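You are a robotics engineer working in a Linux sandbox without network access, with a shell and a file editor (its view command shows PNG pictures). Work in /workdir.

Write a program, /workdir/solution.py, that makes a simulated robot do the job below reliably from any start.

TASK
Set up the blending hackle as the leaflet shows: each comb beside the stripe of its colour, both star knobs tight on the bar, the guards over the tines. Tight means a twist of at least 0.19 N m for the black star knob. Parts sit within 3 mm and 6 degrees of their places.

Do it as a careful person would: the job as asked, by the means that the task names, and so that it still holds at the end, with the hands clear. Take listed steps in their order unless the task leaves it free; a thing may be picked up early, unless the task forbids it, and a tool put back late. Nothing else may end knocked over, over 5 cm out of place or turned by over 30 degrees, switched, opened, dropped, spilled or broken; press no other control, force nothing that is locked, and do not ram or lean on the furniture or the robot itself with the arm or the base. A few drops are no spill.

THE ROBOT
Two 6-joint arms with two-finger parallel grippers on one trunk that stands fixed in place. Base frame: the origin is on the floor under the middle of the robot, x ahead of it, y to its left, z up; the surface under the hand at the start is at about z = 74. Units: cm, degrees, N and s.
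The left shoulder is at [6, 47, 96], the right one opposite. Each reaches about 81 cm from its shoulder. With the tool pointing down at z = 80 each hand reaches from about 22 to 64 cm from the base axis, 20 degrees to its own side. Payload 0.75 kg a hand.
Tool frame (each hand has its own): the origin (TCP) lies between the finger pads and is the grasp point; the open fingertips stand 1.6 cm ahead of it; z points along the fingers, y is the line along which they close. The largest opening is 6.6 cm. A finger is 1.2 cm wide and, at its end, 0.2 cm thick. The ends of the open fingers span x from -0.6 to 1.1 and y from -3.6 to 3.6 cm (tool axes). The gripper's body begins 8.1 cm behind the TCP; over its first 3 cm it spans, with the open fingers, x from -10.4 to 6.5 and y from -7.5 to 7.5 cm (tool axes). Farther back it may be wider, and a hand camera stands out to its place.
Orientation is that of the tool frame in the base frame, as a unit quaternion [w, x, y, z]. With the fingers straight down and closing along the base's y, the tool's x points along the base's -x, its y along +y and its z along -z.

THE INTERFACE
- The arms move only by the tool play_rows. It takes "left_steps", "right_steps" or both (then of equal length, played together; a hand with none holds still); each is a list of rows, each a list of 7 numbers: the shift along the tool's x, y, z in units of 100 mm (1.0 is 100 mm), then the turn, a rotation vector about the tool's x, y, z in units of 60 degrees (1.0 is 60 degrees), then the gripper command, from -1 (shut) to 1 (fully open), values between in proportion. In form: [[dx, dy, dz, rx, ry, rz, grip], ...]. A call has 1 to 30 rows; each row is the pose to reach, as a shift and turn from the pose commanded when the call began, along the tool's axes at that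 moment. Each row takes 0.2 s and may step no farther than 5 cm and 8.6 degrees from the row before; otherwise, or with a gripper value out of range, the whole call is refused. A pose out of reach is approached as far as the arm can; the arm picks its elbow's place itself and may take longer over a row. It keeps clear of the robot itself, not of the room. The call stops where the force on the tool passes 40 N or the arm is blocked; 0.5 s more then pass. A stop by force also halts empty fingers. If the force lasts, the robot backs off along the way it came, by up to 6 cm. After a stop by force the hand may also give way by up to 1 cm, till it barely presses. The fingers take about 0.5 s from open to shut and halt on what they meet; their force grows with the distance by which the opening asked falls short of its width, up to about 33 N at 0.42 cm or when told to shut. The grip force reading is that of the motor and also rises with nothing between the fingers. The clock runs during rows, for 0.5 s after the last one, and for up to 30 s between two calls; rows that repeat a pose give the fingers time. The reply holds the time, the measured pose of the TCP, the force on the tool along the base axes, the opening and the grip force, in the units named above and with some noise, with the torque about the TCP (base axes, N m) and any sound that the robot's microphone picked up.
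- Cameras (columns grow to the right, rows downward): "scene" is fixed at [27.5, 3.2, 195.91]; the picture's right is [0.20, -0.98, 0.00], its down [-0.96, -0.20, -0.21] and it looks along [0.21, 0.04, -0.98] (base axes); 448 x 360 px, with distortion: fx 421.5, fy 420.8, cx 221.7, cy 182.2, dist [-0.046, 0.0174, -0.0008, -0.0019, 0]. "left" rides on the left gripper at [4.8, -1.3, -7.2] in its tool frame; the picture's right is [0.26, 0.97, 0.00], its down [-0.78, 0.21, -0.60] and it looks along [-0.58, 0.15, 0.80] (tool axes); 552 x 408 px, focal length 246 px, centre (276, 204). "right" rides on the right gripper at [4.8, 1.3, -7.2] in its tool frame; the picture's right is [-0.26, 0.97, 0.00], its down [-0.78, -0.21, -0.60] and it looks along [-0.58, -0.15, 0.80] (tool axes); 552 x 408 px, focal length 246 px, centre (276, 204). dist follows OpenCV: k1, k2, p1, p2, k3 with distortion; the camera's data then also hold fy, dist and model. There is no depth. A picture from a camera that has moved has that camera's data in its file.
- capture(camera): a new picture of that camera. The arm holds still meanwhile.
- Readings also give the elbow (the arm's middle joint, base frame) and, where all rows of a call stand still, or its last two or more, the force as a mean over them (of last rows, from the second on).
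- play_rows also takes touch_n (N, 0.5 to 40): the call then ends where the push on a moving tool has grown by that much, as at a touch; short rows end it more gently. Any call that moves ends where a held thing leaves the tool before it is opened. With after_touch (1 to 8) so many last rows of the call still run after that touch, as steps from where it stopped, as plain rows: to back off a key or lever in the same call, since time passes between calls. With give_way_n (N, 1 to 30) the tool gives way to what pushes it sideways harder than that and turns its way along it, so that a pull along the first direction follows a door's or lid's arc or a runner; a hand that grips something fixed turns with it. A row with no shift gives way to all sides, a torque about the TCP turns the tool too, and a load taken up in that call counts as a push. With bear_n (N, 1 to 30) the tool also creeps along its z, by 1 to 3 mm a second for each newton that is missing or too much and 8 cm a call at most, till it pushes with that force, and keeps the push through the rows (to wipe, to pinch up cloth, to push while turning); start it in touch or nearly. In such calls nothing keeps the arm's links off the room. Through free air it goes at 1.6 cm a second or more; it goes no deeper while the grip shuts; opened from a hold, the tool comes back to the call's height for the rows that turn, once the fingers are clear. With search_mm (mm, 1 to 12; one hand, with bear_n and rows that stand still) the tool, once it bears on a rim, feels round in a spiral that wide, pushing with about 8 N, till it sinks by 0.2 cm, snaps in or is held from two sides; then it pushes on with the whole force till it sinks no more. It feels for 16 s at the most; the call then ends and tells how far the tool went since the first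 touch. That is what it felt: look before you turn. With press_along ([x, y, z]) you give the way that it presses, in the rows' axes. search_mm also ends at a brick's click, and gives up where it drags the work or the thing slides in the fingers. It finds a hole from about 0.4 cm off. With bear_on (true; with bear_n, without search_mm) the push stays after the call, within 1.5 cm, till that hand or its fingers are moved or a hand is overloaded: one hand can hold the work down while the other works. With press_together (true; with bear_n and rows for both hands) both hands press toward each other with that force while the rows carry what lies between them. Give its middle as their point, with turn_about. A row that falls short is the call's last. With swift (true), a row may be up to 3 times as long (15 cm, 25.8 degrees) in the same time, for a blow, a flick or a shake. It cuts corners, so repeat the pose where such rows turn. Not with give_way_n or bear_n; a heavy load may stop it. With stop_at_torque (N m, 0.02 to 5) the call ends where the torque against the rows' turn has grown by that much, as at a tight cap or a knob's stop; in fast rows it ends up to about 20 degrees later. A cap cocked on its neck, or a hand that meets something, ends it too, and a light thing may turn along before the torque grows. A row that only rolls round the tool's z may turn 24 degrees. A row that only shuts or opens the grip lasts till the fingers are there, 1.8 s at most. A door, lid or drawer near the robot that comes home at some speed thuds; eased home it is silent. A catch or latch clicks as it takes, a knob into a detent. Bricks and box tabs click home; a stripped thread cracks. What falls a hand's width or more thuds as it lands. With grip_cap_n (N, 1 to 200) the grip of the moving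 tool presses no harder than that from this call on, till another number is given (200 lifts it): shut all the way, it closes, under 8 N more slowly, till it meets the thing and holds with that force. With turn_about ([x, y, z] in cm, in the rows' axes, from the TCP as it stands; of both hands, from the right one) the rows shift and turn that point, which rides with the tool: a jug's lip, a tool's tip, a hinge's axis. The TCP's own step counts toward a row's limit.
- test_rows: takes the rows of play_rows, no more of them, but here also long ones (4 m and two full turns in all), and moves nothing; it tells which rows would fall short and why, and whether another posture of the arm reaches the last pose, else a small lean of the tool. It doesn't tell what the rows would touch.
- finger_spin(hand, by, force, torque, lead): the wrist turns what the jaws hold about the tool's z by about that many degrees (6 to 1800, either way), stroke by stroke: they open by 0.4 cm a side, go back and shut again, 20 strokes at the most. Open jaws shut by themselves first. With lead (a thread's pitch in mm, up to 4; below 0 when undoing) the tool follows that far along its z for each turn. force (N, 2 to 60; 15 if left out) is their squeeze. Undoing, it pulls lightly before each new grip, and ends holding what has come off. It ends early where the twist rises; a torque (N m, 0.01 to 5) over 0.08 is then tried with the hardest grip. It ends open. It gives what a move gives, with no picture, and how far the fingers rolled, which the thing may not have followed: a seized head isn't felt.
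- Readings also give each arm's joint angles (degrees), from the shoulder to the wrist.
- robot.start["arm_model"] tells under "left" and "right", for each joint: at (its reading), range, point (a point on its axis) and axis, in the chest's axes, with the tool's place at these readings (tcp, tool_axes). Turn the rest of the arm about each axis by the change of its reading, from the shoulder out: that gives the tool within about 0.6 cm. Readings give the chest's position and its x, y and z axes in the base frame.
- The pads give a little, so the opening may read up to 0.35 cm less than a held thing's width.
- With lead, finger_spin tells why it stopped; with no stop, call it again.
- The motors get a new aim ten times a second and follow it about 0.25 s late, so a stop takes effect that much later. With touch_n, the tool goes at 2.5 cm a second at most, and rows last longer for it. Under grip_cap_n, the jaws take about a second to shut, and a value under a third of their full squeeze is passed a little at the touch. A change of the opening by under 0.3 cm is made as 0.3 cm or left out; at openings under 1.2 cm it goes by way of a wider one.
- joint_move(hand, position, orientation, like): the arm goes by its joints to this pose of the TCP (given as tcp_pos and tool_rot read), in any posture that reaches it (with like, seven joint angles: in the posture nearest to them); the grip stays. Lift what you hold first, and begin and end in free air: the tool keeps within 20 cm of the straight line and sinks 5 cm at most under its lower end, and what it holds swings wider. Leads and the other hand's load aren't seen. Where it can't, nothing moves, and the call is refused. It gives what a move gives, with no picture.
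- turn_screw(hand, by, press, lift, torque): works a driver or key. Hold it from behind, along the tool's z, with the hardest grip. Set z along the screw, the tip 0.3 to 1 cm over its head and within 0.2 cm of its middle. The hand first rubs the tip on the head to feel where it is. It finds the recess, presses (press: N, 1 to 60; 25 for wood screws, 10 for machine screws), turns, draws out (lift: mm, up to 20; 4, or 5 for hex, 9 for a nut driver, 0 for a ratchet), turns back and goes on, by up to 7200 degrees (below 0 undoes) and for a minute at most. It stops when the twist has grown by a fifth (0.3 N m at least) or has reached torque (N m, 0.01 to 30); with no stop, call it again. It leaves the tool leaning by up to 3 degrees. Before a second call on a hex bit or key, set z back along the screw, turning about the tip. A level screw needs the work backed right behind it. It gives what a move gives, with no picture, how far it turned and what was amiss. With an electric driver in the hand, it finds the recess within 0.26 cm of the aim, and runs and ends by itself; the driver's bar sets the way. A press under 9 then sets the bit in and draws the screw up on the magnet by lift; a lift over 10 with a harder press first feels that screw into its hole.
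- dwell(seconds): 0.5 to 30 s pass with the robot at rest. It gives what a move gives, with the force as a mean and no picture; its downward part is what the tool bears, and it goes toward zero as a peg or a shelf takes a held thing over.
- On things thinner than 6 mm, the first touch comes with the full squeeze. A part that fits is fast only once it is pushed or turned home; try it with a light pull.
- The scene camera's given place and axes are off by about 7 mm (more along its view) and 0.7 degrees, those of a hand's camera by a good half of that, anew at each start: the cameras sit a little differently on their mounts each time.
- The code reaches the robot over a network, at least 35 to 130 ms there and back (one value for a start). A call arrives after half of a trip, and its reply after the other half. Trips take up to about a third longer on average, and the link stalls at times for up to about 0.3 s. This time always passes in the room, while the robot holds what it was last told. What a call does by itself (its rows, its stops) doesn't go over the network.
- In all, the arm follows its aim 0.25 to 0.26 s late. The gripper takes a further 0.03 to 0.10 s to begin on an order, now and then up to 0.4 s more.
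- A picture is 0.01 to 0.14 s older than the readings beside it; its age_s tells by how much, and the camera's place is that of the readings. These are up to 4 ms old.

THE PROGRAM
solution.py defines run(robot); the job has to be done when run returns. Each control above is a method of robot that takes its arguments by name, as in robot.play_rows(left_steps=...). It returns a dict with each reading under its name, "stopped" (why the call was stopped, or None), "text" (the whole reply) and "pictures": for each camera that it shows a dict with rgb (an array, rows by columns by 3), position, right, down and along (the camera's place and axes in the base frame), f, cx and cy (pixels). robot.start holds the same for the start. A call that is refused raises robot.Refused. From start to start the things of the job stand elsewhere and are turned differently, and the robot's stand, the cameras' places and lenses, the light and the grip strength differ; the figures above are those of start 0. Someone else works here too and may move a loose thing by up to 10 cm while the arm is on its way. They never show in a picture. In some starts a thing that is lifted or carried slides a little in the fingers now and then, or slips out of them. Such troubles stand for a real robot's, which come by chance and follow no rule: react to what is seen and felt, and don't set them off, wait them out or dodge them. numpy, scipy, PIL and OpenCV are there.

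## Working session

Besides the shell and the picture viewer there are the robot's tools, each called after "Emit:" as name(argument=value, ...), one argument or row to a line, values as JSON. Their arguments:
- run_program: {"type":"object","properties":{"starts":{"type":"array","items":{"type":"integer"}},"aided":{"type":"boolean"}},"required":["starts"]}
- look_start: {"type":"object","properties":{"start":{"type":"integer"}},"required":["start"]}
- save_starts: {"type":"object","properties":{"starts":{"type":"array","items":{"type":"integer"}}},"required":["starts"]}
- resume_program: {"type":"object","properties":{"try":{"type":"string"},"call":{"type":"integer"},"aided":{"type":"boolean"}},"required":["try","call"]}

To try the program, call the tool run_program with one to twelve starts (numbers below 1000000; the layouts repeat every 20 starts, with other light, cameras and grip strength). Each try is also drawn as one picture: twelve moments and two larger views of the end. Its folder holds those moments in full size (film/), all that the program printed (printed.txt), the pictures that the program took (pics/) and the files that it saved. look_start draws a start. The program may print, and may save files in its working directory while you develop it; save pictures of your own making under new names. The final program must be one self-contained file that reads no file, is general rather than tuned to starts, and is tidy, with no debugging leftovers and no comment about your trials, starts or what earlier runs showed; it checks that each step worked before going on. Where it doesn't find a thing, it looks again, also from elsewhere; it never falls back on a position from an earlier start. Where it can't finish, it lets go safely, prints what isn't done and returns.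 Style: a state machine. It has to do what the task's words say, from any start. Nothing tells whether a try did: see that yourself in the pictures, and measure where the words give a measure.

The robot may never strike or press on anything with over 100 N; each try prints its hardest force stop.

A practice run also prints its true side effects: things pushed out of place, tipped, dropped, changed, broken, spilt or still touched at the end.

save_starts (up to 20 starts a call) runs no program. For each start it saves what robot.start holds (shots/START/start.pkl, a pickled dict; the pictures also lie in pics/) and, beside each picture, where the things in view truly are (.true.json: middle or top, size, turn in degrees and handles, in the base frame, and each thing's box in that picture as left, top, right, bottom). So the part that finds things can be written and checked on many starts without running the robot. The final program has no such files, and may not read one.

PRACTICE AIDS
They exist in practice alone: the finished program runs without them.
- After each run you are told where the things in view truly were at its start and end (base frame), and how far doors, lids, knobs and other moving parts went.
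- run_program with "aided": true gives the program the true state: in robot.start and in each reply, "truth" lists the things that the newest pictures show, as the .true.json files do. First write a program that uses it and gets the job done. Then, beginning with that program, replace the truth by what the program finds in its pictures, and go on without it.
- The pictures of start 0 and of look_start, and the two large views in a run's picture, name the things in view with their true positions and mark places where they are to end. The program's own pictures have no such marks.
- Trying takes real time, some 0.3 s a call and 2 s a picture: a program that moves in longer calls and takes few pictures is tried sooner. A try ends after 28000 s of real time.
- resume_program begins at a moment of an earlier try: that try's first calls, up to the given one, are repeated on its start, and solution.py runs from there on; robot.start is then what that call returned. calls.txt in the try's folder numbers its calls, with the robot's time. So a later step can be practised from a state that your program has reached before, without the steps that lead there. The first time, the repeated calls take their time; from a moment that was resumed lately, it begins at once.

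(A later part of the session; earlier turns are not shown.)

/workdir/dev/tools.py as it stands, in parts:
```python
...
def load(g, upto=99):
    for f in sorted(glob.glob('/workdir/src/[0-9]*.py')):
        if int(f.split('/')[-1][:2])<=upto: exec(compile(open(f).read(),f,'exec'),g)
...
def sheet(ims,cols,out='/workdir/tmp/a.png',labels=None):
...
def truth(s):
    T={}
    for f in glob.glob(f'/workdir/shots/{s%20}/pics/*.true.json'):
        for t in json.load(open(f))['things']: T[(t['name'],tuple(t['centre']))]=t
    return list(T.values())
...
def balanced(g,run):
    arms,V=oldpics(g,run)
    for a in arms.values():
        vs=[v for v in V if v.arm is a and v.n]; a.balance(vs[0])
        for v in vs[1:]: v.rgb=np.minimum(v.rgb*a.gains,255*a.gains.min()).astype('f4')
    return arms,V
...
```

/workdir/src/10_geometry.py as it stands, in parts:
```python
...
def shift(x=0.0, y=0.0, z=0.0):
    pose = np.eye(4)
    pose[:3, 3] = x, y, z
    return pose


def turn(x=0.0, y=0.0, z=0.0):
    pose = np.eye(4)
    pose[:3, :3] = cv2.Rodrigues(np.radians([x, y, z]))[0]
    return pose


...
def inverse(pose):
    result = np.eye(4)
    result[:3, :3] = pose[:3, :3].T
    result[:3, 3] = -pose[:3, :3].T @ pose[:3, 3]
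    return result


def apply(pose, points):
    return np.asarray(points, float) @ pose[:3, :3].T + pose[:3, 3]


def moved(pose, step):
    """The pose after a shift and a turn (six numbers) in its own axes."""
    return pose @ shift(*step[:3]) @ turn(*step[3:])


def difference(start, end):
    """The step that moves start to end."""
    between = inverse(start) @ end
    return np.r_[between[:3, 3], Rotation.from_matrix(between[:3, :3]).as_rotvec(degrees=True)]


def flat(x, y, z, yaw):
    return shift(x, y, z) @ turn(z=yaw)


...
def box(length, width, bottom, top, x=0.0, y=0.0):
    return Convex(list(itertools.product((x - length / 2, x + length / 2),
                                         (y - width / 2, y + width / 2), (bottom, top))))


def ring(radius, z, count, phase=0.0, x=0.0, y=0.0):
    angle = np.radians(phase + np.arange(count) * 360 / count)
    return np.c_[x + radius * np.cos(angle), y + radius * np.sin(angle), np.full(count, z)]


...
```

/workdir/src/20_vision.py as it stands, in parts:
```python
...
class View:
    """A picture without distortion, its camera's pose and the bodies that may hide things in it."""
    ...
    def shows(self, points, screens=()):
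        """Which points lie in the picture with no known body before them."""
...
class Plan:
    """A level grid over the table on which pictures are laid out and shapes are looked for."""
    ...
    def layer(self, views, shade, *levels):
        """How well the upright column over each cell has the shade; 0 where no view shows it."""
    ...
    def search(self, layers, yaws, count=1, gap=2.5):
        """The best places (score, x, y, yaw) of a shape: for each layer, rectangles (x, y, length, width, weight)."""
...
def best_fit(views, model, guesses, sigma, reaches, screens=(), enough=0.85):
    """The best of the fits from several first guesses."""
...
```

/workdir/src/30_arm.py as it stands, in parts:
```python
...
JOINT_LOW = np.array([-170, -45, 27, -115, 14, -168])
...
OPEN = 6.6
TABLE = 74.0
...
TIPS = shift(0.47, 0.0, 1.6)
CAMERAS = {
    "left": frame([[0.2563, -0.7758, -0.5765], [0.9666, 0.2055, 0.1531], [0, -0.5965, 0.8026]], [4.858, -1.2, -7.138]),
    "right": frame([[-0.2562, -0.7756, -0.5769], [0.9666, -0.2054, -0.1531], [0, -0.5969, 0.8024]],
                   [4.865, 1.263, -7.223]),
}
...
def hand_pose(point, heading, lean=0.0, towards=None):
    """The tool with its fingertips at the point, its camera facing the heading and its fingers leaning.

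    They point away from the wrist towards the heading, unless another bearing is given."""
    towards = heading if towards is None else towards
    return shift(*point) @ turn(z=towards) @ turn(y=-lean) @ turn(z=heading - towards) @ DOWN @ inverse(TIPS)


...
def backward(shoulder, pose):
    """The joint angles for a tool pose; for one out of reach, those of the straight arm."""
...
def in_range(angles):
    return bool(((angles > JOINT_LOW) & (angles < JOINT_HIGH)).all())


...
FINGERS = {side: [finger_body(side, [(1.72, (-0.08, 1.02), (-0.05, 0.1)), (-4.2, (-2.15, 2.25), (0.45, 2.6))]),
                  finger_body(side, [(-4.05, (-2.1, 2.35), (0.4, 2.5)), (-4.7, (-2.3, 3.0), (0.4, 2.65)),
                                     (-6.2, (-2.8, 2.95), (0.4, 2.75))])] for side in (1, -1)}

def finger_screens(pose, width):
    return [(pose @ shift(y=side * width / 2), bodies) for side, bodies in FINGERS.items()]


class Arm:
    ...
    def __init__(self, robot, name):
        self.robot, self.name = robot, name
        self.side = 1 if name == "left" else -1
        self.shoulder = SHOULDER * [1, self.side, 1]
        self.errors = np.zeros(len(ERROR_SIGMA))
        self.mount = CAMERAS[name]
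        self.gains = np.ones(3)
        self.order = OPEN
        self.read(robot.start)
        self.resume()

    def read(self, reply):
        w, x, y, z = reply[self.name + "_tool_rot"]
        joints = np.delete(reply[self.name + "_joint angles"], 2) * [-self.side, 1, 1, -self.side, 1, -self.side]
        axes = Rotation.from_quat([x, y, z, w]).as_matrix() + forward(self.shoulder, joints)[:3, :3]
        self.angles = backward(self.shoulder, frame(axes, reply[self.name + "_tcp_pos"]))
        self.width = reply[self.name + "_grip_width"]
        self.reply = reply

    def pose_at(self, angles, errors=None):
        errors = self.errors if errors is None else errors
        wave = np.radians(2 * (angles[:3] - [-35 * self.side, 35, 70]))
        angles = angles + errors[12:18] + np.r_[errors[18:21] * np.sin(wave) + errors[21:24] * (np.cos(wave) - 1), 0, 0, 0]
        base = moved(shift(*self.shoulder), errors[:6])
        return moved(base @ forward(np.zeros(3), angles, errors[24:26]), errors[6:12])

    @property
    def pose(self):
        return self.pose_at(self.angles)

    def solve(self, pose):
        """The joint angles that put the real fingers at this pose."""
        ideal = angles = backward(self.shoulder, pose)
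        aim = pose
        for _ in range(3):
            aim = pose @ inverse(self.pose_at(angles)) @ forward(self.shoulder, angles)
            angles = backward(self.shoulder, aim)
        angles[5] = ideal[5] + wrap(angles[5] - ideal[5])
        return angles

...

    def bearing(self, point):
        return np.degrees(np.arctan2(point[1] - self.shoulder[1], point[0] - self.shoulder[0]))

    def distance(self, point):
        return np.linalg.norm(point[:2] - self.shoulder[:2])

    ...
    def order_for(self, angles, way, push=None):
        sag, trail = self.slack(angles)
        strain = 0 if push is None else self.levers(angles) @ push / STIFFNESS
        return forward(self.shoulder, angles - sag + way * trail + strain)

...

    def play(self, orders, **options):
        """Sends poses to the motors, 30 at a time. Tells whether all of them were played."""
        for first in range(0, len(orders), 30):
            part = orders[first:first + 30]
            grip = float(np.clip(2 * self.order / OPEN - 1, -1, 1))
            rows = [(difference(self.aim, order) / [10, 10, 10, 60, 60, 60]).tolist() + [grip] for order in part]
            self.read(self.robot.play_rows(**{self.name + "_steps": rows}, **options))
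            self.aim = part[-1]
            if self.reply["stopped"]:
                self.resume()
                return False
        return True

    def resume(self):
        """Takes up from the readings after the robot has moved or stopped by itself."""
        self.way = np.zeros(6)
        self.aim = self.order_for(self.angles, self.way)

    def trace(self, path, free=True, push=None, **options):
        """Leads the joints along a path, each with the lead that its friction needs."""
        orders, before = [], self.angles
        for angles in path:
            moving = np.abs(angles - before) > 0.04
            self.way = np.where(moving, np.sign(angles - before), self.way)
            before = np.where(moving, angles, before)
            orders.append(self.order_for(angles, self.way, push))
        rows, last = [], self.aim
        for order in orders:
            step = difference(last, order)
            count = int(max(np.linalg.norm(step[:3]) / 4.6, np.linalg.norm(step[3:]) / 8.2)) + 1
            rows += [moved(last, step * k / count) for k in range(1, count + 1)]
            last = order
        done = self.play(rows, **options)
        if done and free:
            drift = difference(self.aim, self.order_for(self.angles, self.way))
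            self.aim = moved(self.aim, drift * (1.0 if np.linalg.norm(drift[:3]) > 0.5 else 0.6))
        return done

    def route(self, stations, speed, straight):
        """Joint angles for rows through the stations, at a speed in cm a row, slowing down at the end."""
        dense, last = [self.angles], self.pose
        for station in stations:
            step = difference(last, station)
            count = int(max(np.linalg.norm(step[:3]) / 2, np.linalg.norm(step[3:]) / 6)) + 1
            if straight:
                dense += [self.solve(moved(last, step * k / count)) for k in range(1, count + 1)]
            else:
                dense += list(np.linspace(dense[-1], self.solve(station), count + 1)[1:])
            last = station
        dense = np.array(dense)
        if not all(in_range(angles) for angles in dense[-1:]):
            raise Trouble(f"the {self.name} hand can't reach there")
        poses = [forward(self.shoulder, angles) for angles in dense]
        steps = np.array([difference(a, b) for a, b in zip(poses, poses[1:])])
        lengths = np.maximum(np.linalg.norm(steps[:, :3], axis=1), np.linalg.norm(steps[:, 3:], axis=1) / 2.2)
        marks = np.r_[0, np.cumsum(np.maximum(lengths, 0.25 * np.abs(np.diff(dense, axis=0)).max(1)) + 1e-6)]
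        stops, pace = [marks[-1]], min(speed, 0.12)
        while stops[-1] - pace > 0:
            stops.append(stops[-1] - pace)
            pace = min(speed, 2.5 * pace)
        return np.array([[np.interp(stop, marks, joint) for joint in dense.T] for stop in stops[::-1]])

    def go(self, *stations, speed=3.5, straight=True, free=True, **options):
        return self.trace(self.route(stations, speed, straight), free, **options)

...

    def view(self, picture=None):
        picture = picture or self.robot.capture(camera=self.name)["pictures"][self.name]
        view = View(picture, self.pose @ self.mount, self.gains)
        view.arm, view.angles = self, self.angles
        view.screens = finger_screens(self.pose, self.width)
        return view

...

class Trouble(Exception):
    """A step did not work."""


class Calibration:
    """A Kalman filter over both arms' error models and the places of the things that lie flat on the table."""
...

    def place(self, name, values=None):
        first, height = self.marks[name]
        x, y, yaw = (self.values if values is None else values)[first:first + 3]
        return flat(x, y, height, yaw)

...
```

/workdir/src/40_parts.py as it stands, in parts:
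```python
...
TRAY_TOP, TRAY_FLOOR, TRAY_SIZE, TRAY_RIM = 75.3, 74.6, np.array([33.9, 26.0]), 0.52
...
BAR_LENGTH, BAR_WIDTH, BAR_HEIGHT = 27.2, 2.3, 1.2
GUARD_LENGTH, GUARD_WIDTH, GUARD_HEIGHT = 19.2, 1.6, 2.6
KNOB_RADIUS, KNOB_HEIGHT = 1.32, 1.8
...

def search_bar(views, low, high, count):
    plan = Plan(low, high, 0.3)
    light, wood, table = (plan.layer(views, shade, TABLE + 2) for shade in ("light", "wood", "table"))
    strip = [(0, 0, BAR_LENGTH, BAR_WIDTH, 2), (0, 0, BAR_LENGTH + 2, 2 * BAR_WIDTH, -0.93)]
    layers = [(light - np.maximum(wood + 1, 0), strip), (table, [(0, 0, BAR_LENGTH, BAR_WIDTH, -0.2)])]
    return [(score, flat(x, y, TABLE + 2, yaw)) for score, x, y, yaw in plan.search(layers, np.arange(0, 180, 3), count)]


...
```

```bash
cd /workdir && cp -r src src_v1 && python - <<'E'
s=open('src/40_parts.py').read()
i=s.index("def search_bar(")
s=s[:i]+'''def disc(radius):
    return cv2.getStructuringElement(cv2.MORPH_ELLIPSE, (2 * int(radius) + 1,) * 2)


def search_bar(views, low, high):
    plan = Plan(low, high, 0.3)
    light, wood, table = (plan.layer(views, shade, TABLE + 2) for shade in ("light", "wood", "table"))
    ridge = np.sqrt(cv2.morphologyEx(light, cv2.MORPH_TOPHAT, disc(2.4 / plan.cell))) - np.maximum(wood, table) / 2
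    strip = [(0, 0, BAR_LENGTH, BAR_WIDTH, 1.3), (0, 0, BAR_LENGTH + 4, BAR_WIDTH + 1.5, -0.3)]
    return [flat(x, y, TABLE + 2, yaw) for _, x, y, yaw in plan.search([(ridge, strip)], np.arange(0, 180, 3), 5)]


def search_guards(views, low, high):
    plan = Plan(low, high, 0.25)
    wood = plan.layer(views, "wood", TRAY_TOP + 0.6, TRAY_TOP + 1.5, TRAY_TOP + 2.4)
    strip = [(0, 0, GUARD_LENGTH, GUARD_WIDTH, 2), (0, 0, GUARD_LENGTH + 3, GUARD_WIDTH + 1.8, -0.8)]
    return [flat(x, y, TRAY_TOP + GUARD_HEIGHT, yaw)
            for _, x, y, yaw in plan.search([(wood, strip)], np.arange(0, 180, 3), 5, 3.0)]


def search_knobs(views, low, high):
    plan = Plan(low, high, 0.2)
    light = np.log(cv2.GaussianBlur(plan.layer(views, "light", TRAY_FLOOR + 1), (0, 0), 2.5) + 1.4)
    around = [np.roll(light, step, (0, 1)) for step in ring(2.6 / plan.cell, 0, 10)[:, :2].astype(int)]
    spot = np.sort(around, 0)[1] - light
    return [flat(x, y, TRAY_FLOOR + KNOB_HEIGHT, 0) for _, x, y, _ in plan.search([(spot, [(0, 0, 1, 1, 1)])], [0], 5)]


def search_edge(views):
    """Where the table begins."""
    plan = Plan((12, -45), (48, 45), 0.25)
    table = np.sum([np.clip(plan.layer([view], "table", TABLE), -0.3, 1) for view in views], (0, 2))
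    rise = np.convolve(table, np.repeat([1, -1], 8), "same")
    return plan.grid[8 + rise[8:-8].argmax(), 0, 0] - plan.cell / 2
'''
open('src/40_parts.py','w').write(s)
E
cat > tmp/f1.py <<'E'
import sys; sys.path.insert(0,'dev')
from tools import *; load(globals()); import time
L=pickle.load(open('tmp/layouts.pkl','rb'))
for s in (0,1,4,7,10,13,14,17):
    arms,V=balanced(globals(),f'009_start{s}')
    R=[v for v in V if v.n and v.arm.name=='right'][:2]; T=truth(s)
    def near(p,n): 
        t=min((t for t in T if n in t['name']),key=lambda t:np.linalg.norm(np.array(t['centre'][:2])-p[:2,3])); return 'd%.0f'%(np.linalg.norm(np.array(t['centre'][:2])-p[:2,3]))
    e=search_edge([v for v in V if v.n]); print('==',s,'edge',e,L[s]['edge'])
    for n,fn,m in (('clamp',search_bar,bar_model),('knob',search_knobs,knob_model)):
      for vs in ([R[:1]] if n=='knob' else [R[:1],R]):
        t0=time.time(); out=[]
        for g in fn(vs,(e-2,-65),(e+44,10)):
            f=max((best_fit([v],m,[g] if n!='knob' else [g,g@turn(z=20),g@turn(z=40)],[2,2,1.5,3,3,5] if n!='knob' else [1,1,.7,3,3,20],(8,6,4,3,2,1.5)) for v in vs),key=lambda f:f.count*f.share**2)
            out.append('[%s sh%.2f n%d]'%(near(f.pose,n),f.share,f.count))
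        print(n,*out,'%.1fs'%(time.time()-t0))
E
python tmp/f1.py
```

```text
== 0 edge 33.875 32.375
clamp [d3 sh0.40 n53] [d2 sh0.87 n103] [d6 sh0.49 n45] [d2 sh0.58 n68] [d5 sh0.32 n39] 0.3s
clamp [d0 sh0.83 n60] [d2 sh0.87 n103] [d3 sh0.70 n81] [d4 sh0.59 n70] [d6 sh0.64 n72] 0.3s
knob [d41 sh0.44 n17] [d45 sh0.47 n17] [d44 sh0.39 n15] [d40 sh0.33 n13] [d1 sh1.00 n36] 0.3s
== 1 edge 21.375 22.125
clamp [d2 sh0.67 n65] [d2 sh0.93 n75] [d4 sh0.67 n64] [d4 sh0.80 n56] [d8 sh0.75 n69] 0.2s
clamp [d2 sh0.67 n65] [d2 sh0.93 n75] [d4 sh0.67 n64] [d4 sh0.80 n56] [d6 sh0.65 n62] 0.3s
knob [d27 sh0.45 n15] [d1 sh0.97 n35] [d40 sh0.46 n13] [d45 sh0.30 n11] [d41 sh0.24 n9] 0.3s
== 4 edge 28.125 27.375
clamp [d44 sh0.26 n33] [d43 sh0.27 n28] [d13 sh0.24 n35] [d5 sh0.22 n29] [d21 sh0.44 n50] 0.2s
clamp [d2 sh0.92 n58] [d1 sh0.65 n39] [d3 sh0.82 n62] [d3 sh0.59 n22] [d5 sh0.35 n30] 0.3s
knob [d1 sh1.00 n35] [d0 sh0.36 n13] [d54 sh0.83 n10] [d9 sh0.36 n8] [d50 sh0.34 n12] 0.3s
== 7 edge 26.625 27.375
clamp [d2 sh0.82 n67] [d1 sh0.74 n64] [d5 sh0.86 n65] [d9 sh0.71 n61] [d4 sh0.78 n56] 0.2s
clamp [d2 sh0.94 n146] [d5 sh0.71 n77] [d1 sh0.80 n116] [d8 sh0.61 n67] [d3 sh0.86 n64] 0.3s
knob [d2 sh0.98 n42] [d53 sh0.44 n15] [d47 sh0.46 n18] [d47 sh0.54 n21] [d48 sh0.53 n19] 0.3s
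== 10 edge 31.125 32.125
clamp [d6 sh0.38 n51] [d7 sh0.30 n41] [d5 sh0.28 n38] [d8 sh0.31 n43] [d7 sh0.24 n33] 0.2s
clamp [d5 sh0.51 n46] [d1 sh1.00 n52] [d2 sh0.85 n44] [d7 sh0.54 n50] [d4 sh0.93 n43] 0.3s
knob [d2 sh1.00 n38] [d14 sh0.50 n18] [d41 sh0.45 n17] [d46 sh0.56 n18] [d44 sh0.42 n16] 0.3s
== 13 edge 29.375 27.875
clamp [d3 sh0.89 n93] [d4 sh0.69 n70] [d7 sh0.64 n65] [d3 sh0.73 n74] [d4 sh0.70 n56] 0.2s
clamp [d3 sh0.89 n93] [d4 sh0.69 n70] [d7 sh0.64 n65] [d3 sh0.73 n74] [d4 sh0.70 n56] 0.3s
knob [d4 sh0.47 n17] [d17 sh1.00 n39] [d37 sh0.47 n17] [d36 sh0.36 n13] [d43 sh0.37 n11] 0.3s
== 14 edge 23.125 22.125
clamp [d1 sh0.96 n108] [d2 sh0.67 n74] [d3 sh0.74 n81] [d4 sh0.71 n70] [d4 sh0.72 n76] 0.2s
clamp [d1 sh0.96 n108] [d2 sh0.67 n74] [d3 sh0.74 n81] [d4 sh0.71 n70] [d4 sh0.72 n76] 0.2s
knob [d1 sh0.97 n34] [d1 sh0.97 n38] [d47 sh0.27 n10] [d50 sh0.41 n15] [d37 sh0.32 n9] 0.3s
== 17 edge 33.875 29.875
clamp [d0 sh0.98 n98] [d1 sh0.86 n86] [d6 sh0.62 n64] [d2 sh0.73 n72] [d7 sh0.61 n63] 0.2s
clamp [d0 sh0.98 n98] [d1 sh0.86 n86] [d6 sh0.62 n64] [d2 sh0.73 n72] [d7 sh0.61 n63] 0.2s
knob [d1 sh1.00 n37] [d51 sh0.67 n26] [d46 sh0.55 n21] [d31 sh0.53 n19] [d1 sh0.97 n35] 0.3s
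```

```bash
cd /workdir && cat > tmp/cov.py <<'E'
import sys; sys.path.insert(0,'dev')
from tools import *; load(globals())
# stroke clearance
tines=np.array([[x,y,z] for x in (8.45,7.8,7) for y in (1.7,-1.7) for z in np.arange(2,8.01,.5)])
PALM=box(16.9,15,-20,-8.1,x=-1.95)
for lean in (0,10,15,20,25):
    row=[]
    for t in range(-75,76,15):
        P=hand_pose((12.2,0,2.2),180+t,lean)
        row.append(min(b.distance(apply(inverse(pl),tines)).min() for pl,bs in finger_screens(P,3.4)+[(P,[PALM])] for b in bs)-.15)
    print(lean,np.round(row,1))
ims=[]
pic=dict(f=246,cx=276,cy=204,rgb=np.zeros((408,552,3),'u1'))
plan=Plan((20,-62),(76,20),.25); pts=np.dstack([plan.grid,np.full(plan.grid.shape[:2],76)]).reshape(-1,3)
tot=0
for p,h,l in (((29,-35,106),0,10),((42,-52,104),90,0),((42,-35,104),90,0),((38,-17,104),90,5)):
    P=hand_pose(p,h,l); print(backward(np.array([6,-47,96.]),P))
    v=View(pic,P@CAMERAS['right']); v.screens=finger_screens(P,6.6)
    m=v.shows(pts).reshape(plan.grid.shape[:2]); tot=tot+m; ims.append(np.dstack([m*255]*3).astype('u1')[::-1,::-1])
ims.append(np.dstack([tot*63]*3).astype('u1')[::-1,::-1])
ims=[np.ascontiguousarray(i) for i in ims]
for i in ims: cv2.rectangle(i,((20+22)*4,(76-66)*4),((20+48)*4,(76-32)*4),(255,0,0))
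sheet(ims,3)
E
python tmp/cov.py
```

```text
0 [-0.3 -0.3 -0.4 -0.3  0.4  0.9  0.4 -0.3 -0.4 -0.3 -0.3]
10 [-0.3 -0.3 -0.2  0.7  1.5  2.1  1.5  0.7 -0.2 -0.3 -0.3]
15 [-0.3 -0.2  0.3  1.2  2.   2.6  2.   1.2  0.3 -0.2 -0.3]
20 [-0.3 -0.1  0.8  1.7  2.5  3.   2.5  1.7  0.8 -0.1 -0.3]
25 [-0.3  0.2  1.   1.7  2.4  3.   2.4  1.7  1.   0.2 -0.3]
[ 31.32 -24.23 111.32  -5.2   84.37  31.45]
[ -7.17   0.63  90.06   0.    89.31 -97.17]
[ 19.11   4.13  85.73   0.    90.15 -70.89]
[ 41.78  13.86  72.65   3.73  90.16 -48.1 ]
```

View /workdir/tmp/a.png

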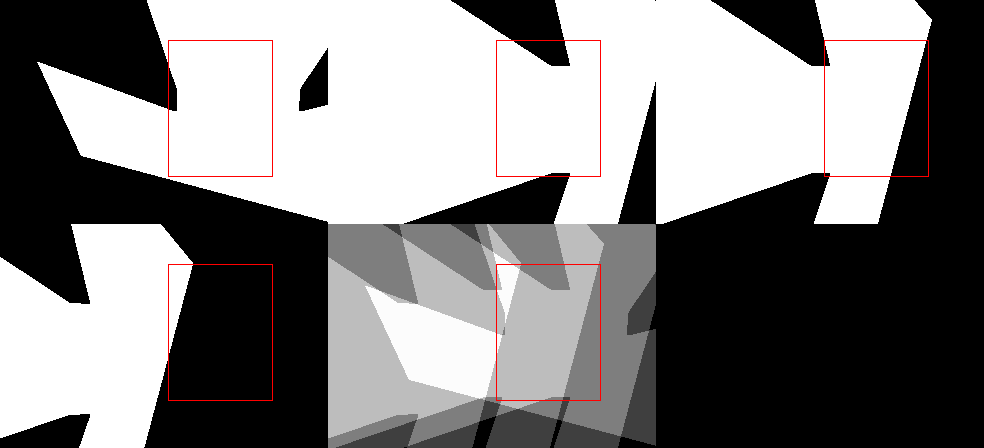

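```bash
cd /workdir && ls src src_v1 && tail -45 src/40_parts.py | head -12
```

```text
src:
10_geometry.py
20_vision.py
30_arm.py
40_parts.py

src_v1:
10_geometry.py
20_vision.py
30_arm.py
40_parts.py
def guard_model(eye):
    return np.vstack([outline_rows(GUARD_BODIES, eye, WARM), crease_rows(GUARD_BODIES, eye, GREY)])


def knob_model(eye):
    rows = [outline_rows(KNOB_BODIES, eye, -GREY, spacing=0.01)]
    if unit(eye)[2] > 0.2:
        rows.append(circle_rows(0, 0, 0, 0.325, -GREY, 12))
    return np.vstack(rows)


def disc(radius):
```

```bash
cd /workdir
python - <<'E'
s=open('src/30_arm.py').read()
s=s.replace('''def finger_screens(pose, width):
    return [(pose @ shift(y=side * width / 2), bodies) for side, bodies in FINGERS.items()]
''','''PALM = box(16.9, 15, -18, -8.1, x=-1.95)


def finger_screens(pose, width):
    return [(pose @ shift(y=side * width / 2), bodies) for side, bodies in FINGERS.items()]


class Trouble(Exception):
    """A step did not work."""
''')
s=s.replace('''class Trouble(Exception):
    """A step did not work."""


class Calibration''','''def drive(paths, free=True, push=None, pause=False, may_stop=False, **options):
    """Leads arms along paths of joint angles, all at once. Tells whether they got through.

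    With pause the fingers first go to their ordered opening. A free move touches nothing, so the
    readings at its end show where the motors' aim really is."""
    count = max(len(path) for path in paths.values())
    orders = {}
    for arm, path in paths.items():
        marks = np.linspace(len(path), 1, count)[::-1] - 1
        orders[arm] = [arm.aim] + arm.orders(np.transpose([np.interp(marks, range(len(path)), joint)
                                                           for joint in np.transpose(path)]), push)
    rows = [{arm: arm.aim for arm in paths}] * pause
    for index in range(count):
        steps = {arm: difference(*poses[index:index + 2]) for arm, poses in orders.items()}
        parts = int(max(max(np.linalg.norm(step[:3]) / 4.7, np.linalg.norm(step[3:]) / 8.4) for step in steps.values())) + 1
        rows += [{arm: moved(orders[arm][index], step * k / parts) for arm, step in steps.items()}
                 for k in range(1, parts + 1)]
    done = all(play(rows[first:first + 30], may_stop, **options) for first in range(0, len(rows), 30))
    if done and free:
        for arm in paths:
            drift = difference(arm.aim, arm.order_for(arm.angles, arm.way))
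            arm.aim = moved(arm.aim, drift * (1.0 if np.linalg.norm(drift[:3]) > 0.5 else 0.6))
    return done


def play(rows, may_stop=False, **options):
    """Sends rows, each an order for the same arms, to the motors."""
    for arm in rows[0]:
        grip = float(np.clip(2 * arm.opening / OPEN - 1, -1, 1))
        options[arm.name + "_steps"] = [(difference(arm.aim, row[arm]) / [10, 10, 10, 60, 60, 60]).tolist() + [grip]
                                        for row in rows]
    reply = arm.robot.play_rows(**options)
    for arm, order in rows[-1].items():
        arm.read(reply)
        arm.aim = order
        if reply["stopped"]:
            arm.resume()
    if reply["stopped"] and not may_stop:
        raise Trouble(f"the {arm.name} arm was stopped: {reply['stopped']}")
    return not reply["stopped"]


class Calibration''')
i=s.index("    def play(self, orders"); j=s.index("    def resume(")
s=s[:i]+s[j:]
i=s.index("    def trace(self"); j=s.index("    def route(")
s=s[:i]+'''    def orders(self, path, push):
        """The orders that lead the joints along a path, each joint with the lead that its friction needs."""
        orders, before = [], self.angles
        for angles in path:
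            moving = np.abs(angles - before) > 0.04
            self.way = np.where(moving, np.sign(angles - before), self.way)
            before = np.where(moving, angles, before)
            orders.append(self.order_for(angles, self.way, push))
        return orders

'''+s[j:]
s=s.replace("def route(self, stations, speed, straight):","def route(self, stations, speed=3.5, straight=True):")
s=s.replace("if not all(in_range(angles) for angles in dense[-1:]):","if not in_range(dense[-1]):")
i=s.index("    def go(self"); j=s.index("    def view(")
s=s[:i]+'''    def go(self, *stations, speed=3.5, straight=True, **options):
        return drive({self: self.route(stations, speed, straight)}, **options)

    def grip(self, opening, **options):
        self.opening = opening
        play([{self: self.aim}] * 2, **options)

'''+s[j:]
s=s.replace("self.order = OPEN","self.opening = OPEN\n        self.part = self.hold = None")
s=s.replace('''    def solve(self, pose):''','''    @property
    def tips(self):
        return (self.pose @ TIPS)[:3, 3]

    def solve(self, pose):''')
s=s.replace('''    def bearing(self, point):''','''    def nearest(self, pose):
        """The pose, tipped about the fingertips towards the shoulder as far as the arm's length needs."""
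        tips = (pose @ TIPS)[:3, 3]
        radial = flat(*tips, self.bearing(tips))
        for lean in range(0, 40, 2):
            tipped = radial @ turn(y=-lean) @ inverse(radial) @ pose
            if self.solve(tipped)[2] > JOINT_LOW[2]:
                break
        return tipped

    def bearing(self, point):''')
s=s.replace('''    def place(self, name, values=None):''','''    def loosen(self, name, cm, degrees):
        """Allows for a landmark having crept."""
        own = self.marks[name][0] + np.arange(3)
        self.covariance[own, own] += np.square([cm, cm, degrees])

    def place(self, name, values=None):''')
open('src/30_arm.py','w').write(s)
E
sed -n 95,215p src/30_arm.py
```

```text
        self.mount = CAMERAS[name]
        self.gains = np.ones(3)
        self.opening = OPEN
        self.part = self.hold = None
        self.read(robot.start)
        self.resume()

    def read(self, reply):
        w, x, y, z = reply[self.name + "_tool_rot"]
        joints = np.delete(reply[self.name + "_joint angles"], 2) * [-self.side, 1, 1, -self.side, 1, -self.side]
        axes = Rotation.from_quat([x, y, z, w]).as_matrix() + forward(self.shoulder, joints)[:3, :3]
        self.angles = backward(self.shoulder, frame(axes, reply[self.name + "_tcp_pos"]))
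        self.width = reply[self.name + "_grip_width"]
        self.reply = reply

    def pose_at(self, angles, errors=None):
        errors = self.errors if errors is None else errors
        wave = np.radians(2 * (angles[:3] - [-35 * self.side, 35, 70]))
        angles = angles + errors[12:18] + np.r_[errors[18:21] * np.sin(wave) + errors[21:24] * (np.cos(wave) - 1), 0, 0, 0]
        base = moved(shift(*self.shoulder), errors[:6])
        return moved(base @ forward(np.zeros(3), angles, errors[24:26]), errors[6:12])

    @property
    def pose(self):
        return self.pose_at(self.angles)

    @property
    def tips(self):
        return (self.pose @ TIPS)[:3, 3]

    def solve(self, pose):
        """The joint angles that put the real fingers at this pose."""
        ideal = angles = backward(self.shoulder, pose)
        aim = pose
        for _ in range(3):
            aim = pose @ inverse(self.pose_at(angles)) @ forward(self.shoulder, angles)
            angles = backward(self.shoulder, aim)
        angles[5] = ideal[5] + wrap(angles[5] - ideal[5])
        return angles

    def reaches(self, pose):
        return in_range(self.solve(pose))

    def nearest(self, pose):
        """The pose, tipped about the fingertips towards the shoulder as far as the arm's length needs."""
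        tips = (pose @ TIPS)[:3, 3]
        radial = flat(*tips, self.bearing(tips))
        for lean in range(0, 40, 2):
            tipped = radial @ turn(y=-lean) @ inverse(radial) @ pose
            if self.solve(tipped)[2] > JOINT_LOW[2]:
                break
        return tipped

    def bearing(self, point):
        return np.degrees(np.arctan2(point[1] - self.shoulder[1], point[0] - self.shoulder[0]))

    def distance(self, point):
        return np.linalg.norm(point[:2] - self.shoulder[:2])

    def slack(self, angles):
        """How far each joint sags under its order, and how far friction lets it trail."""
        lift, fore = np.radians([angles[1], angles[1] + angles[2]])
        load = 5.4 * np.sin(lift + 0.17) + 2.9 * np.sin(fore)
        return (np.array([0, 0.2 + 0.14 * load, 0.35, 0, 0, 0]),
                np.array([0.06, 0.16 + 0.095 * abs(load), 0.2, 0.06, 0.06, 0.06]))

    def levers(self, angles):
        """For each joint, its torque for a unit force on the fingertips along each of the base axes."""
        tips = [(forward(self.shoulder, angles + step) @ TIPS)[:3, 3] for step in np.r_[np.zeros((1, 6)), 1e-3 * np.eye(6)]]
        return np.degrees(np.array(tips[1:]) - tips[0]) * 10

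    def order_for(self, angles, way, push=None):
        sag, trail = self.slack(angles)
        strain = 0 if push is None else self.levers(angles) @ push / STIFFNESS
        return forward(self.shoulder, angles - sag + way * trail + strain)

    def push(self):
        """The force of the fingertips, told by how far the joints stay from their orders."""
        sag, trail = self.slack(self.angles)
        strain = backward(self.shoulder, self.aim) + sag - self.way * trail - self.angles
        weight = 1 / (0.15 + 0.3 * trail[:5]) / STIFFNESS[:5]
        return np.linalg.lstsq(self.levers(self.angles)[:5] * weight[:, None],
                               (strain * STIFFNESS)[:5] * weight, rcond=None)[0]

    def resume(self):
        """Takes up from the readings after the robot has moved or stopped by itself."""
        self.way = np.zeros(6)
        self.aim = self.order_for(self.angles, self.way)

    def orders(self, path, push):
        """The orders that lead the joints along a path, each joint with the lead that its friction needs."""
        orders, before = [], self.angles
        for angles in path:
            moving = np.abs(angles - before) > 0.04
            self.way = np.where(moving, np.sign(angles - before), self.way)
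            before = np.where(moving, angles, before)
            orders.append(self.order_for(angles, self.way, push))
        return orders

    def route(self, stations, speed=3.5, straight=True):
        """Joint angles for rows through the stations, at a speed in cm a row, slowing down at the end."""
        dense, last = [self.angles], self.pose
        for station in stations:
            step = difference(last, station)
            count = int(max(np.linalg.norm(step[:3]) / 2, np.linalg.norm(step[3:]) / 6)) + 1
            if straight:
                dense += [self.solve(moved(last, step * k / count)) for k in range(1, count + 1)]
            else:
                dense += list(np.linspace(dense[-1], self.solve(station), count + 1)[1:])
            last = station
        dense = np.array(dense)
        if not in_range(dense[-1]):
            raise Trouble(f"the {self.name} hand can't reach there")
        poses = [forward(self.shoulder, angles) for angles in dense]
        steps = np.array([difference(a, b) for a, b in zip(poses, poses[1:])])
        lengths = np.maximum(np.linalg.norm(steps[:, :3], axis=1), np.linalg.norm(steps[:, 3:], axis=1) / 2.2)
        marks = np.r_[0, np.cumsum(np.maximum(lengths, 0.25 * np.abs(np.diff(dense, axis=0)).max(1)) + 1e-6)]
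        stops, pace = [marks[-1]], min(speed, 0.12)
        while stops[-1] - pace > 0:
            stops.append(stops[-1] - pace)
            pace = min(speed, 2.5 * pace)
```

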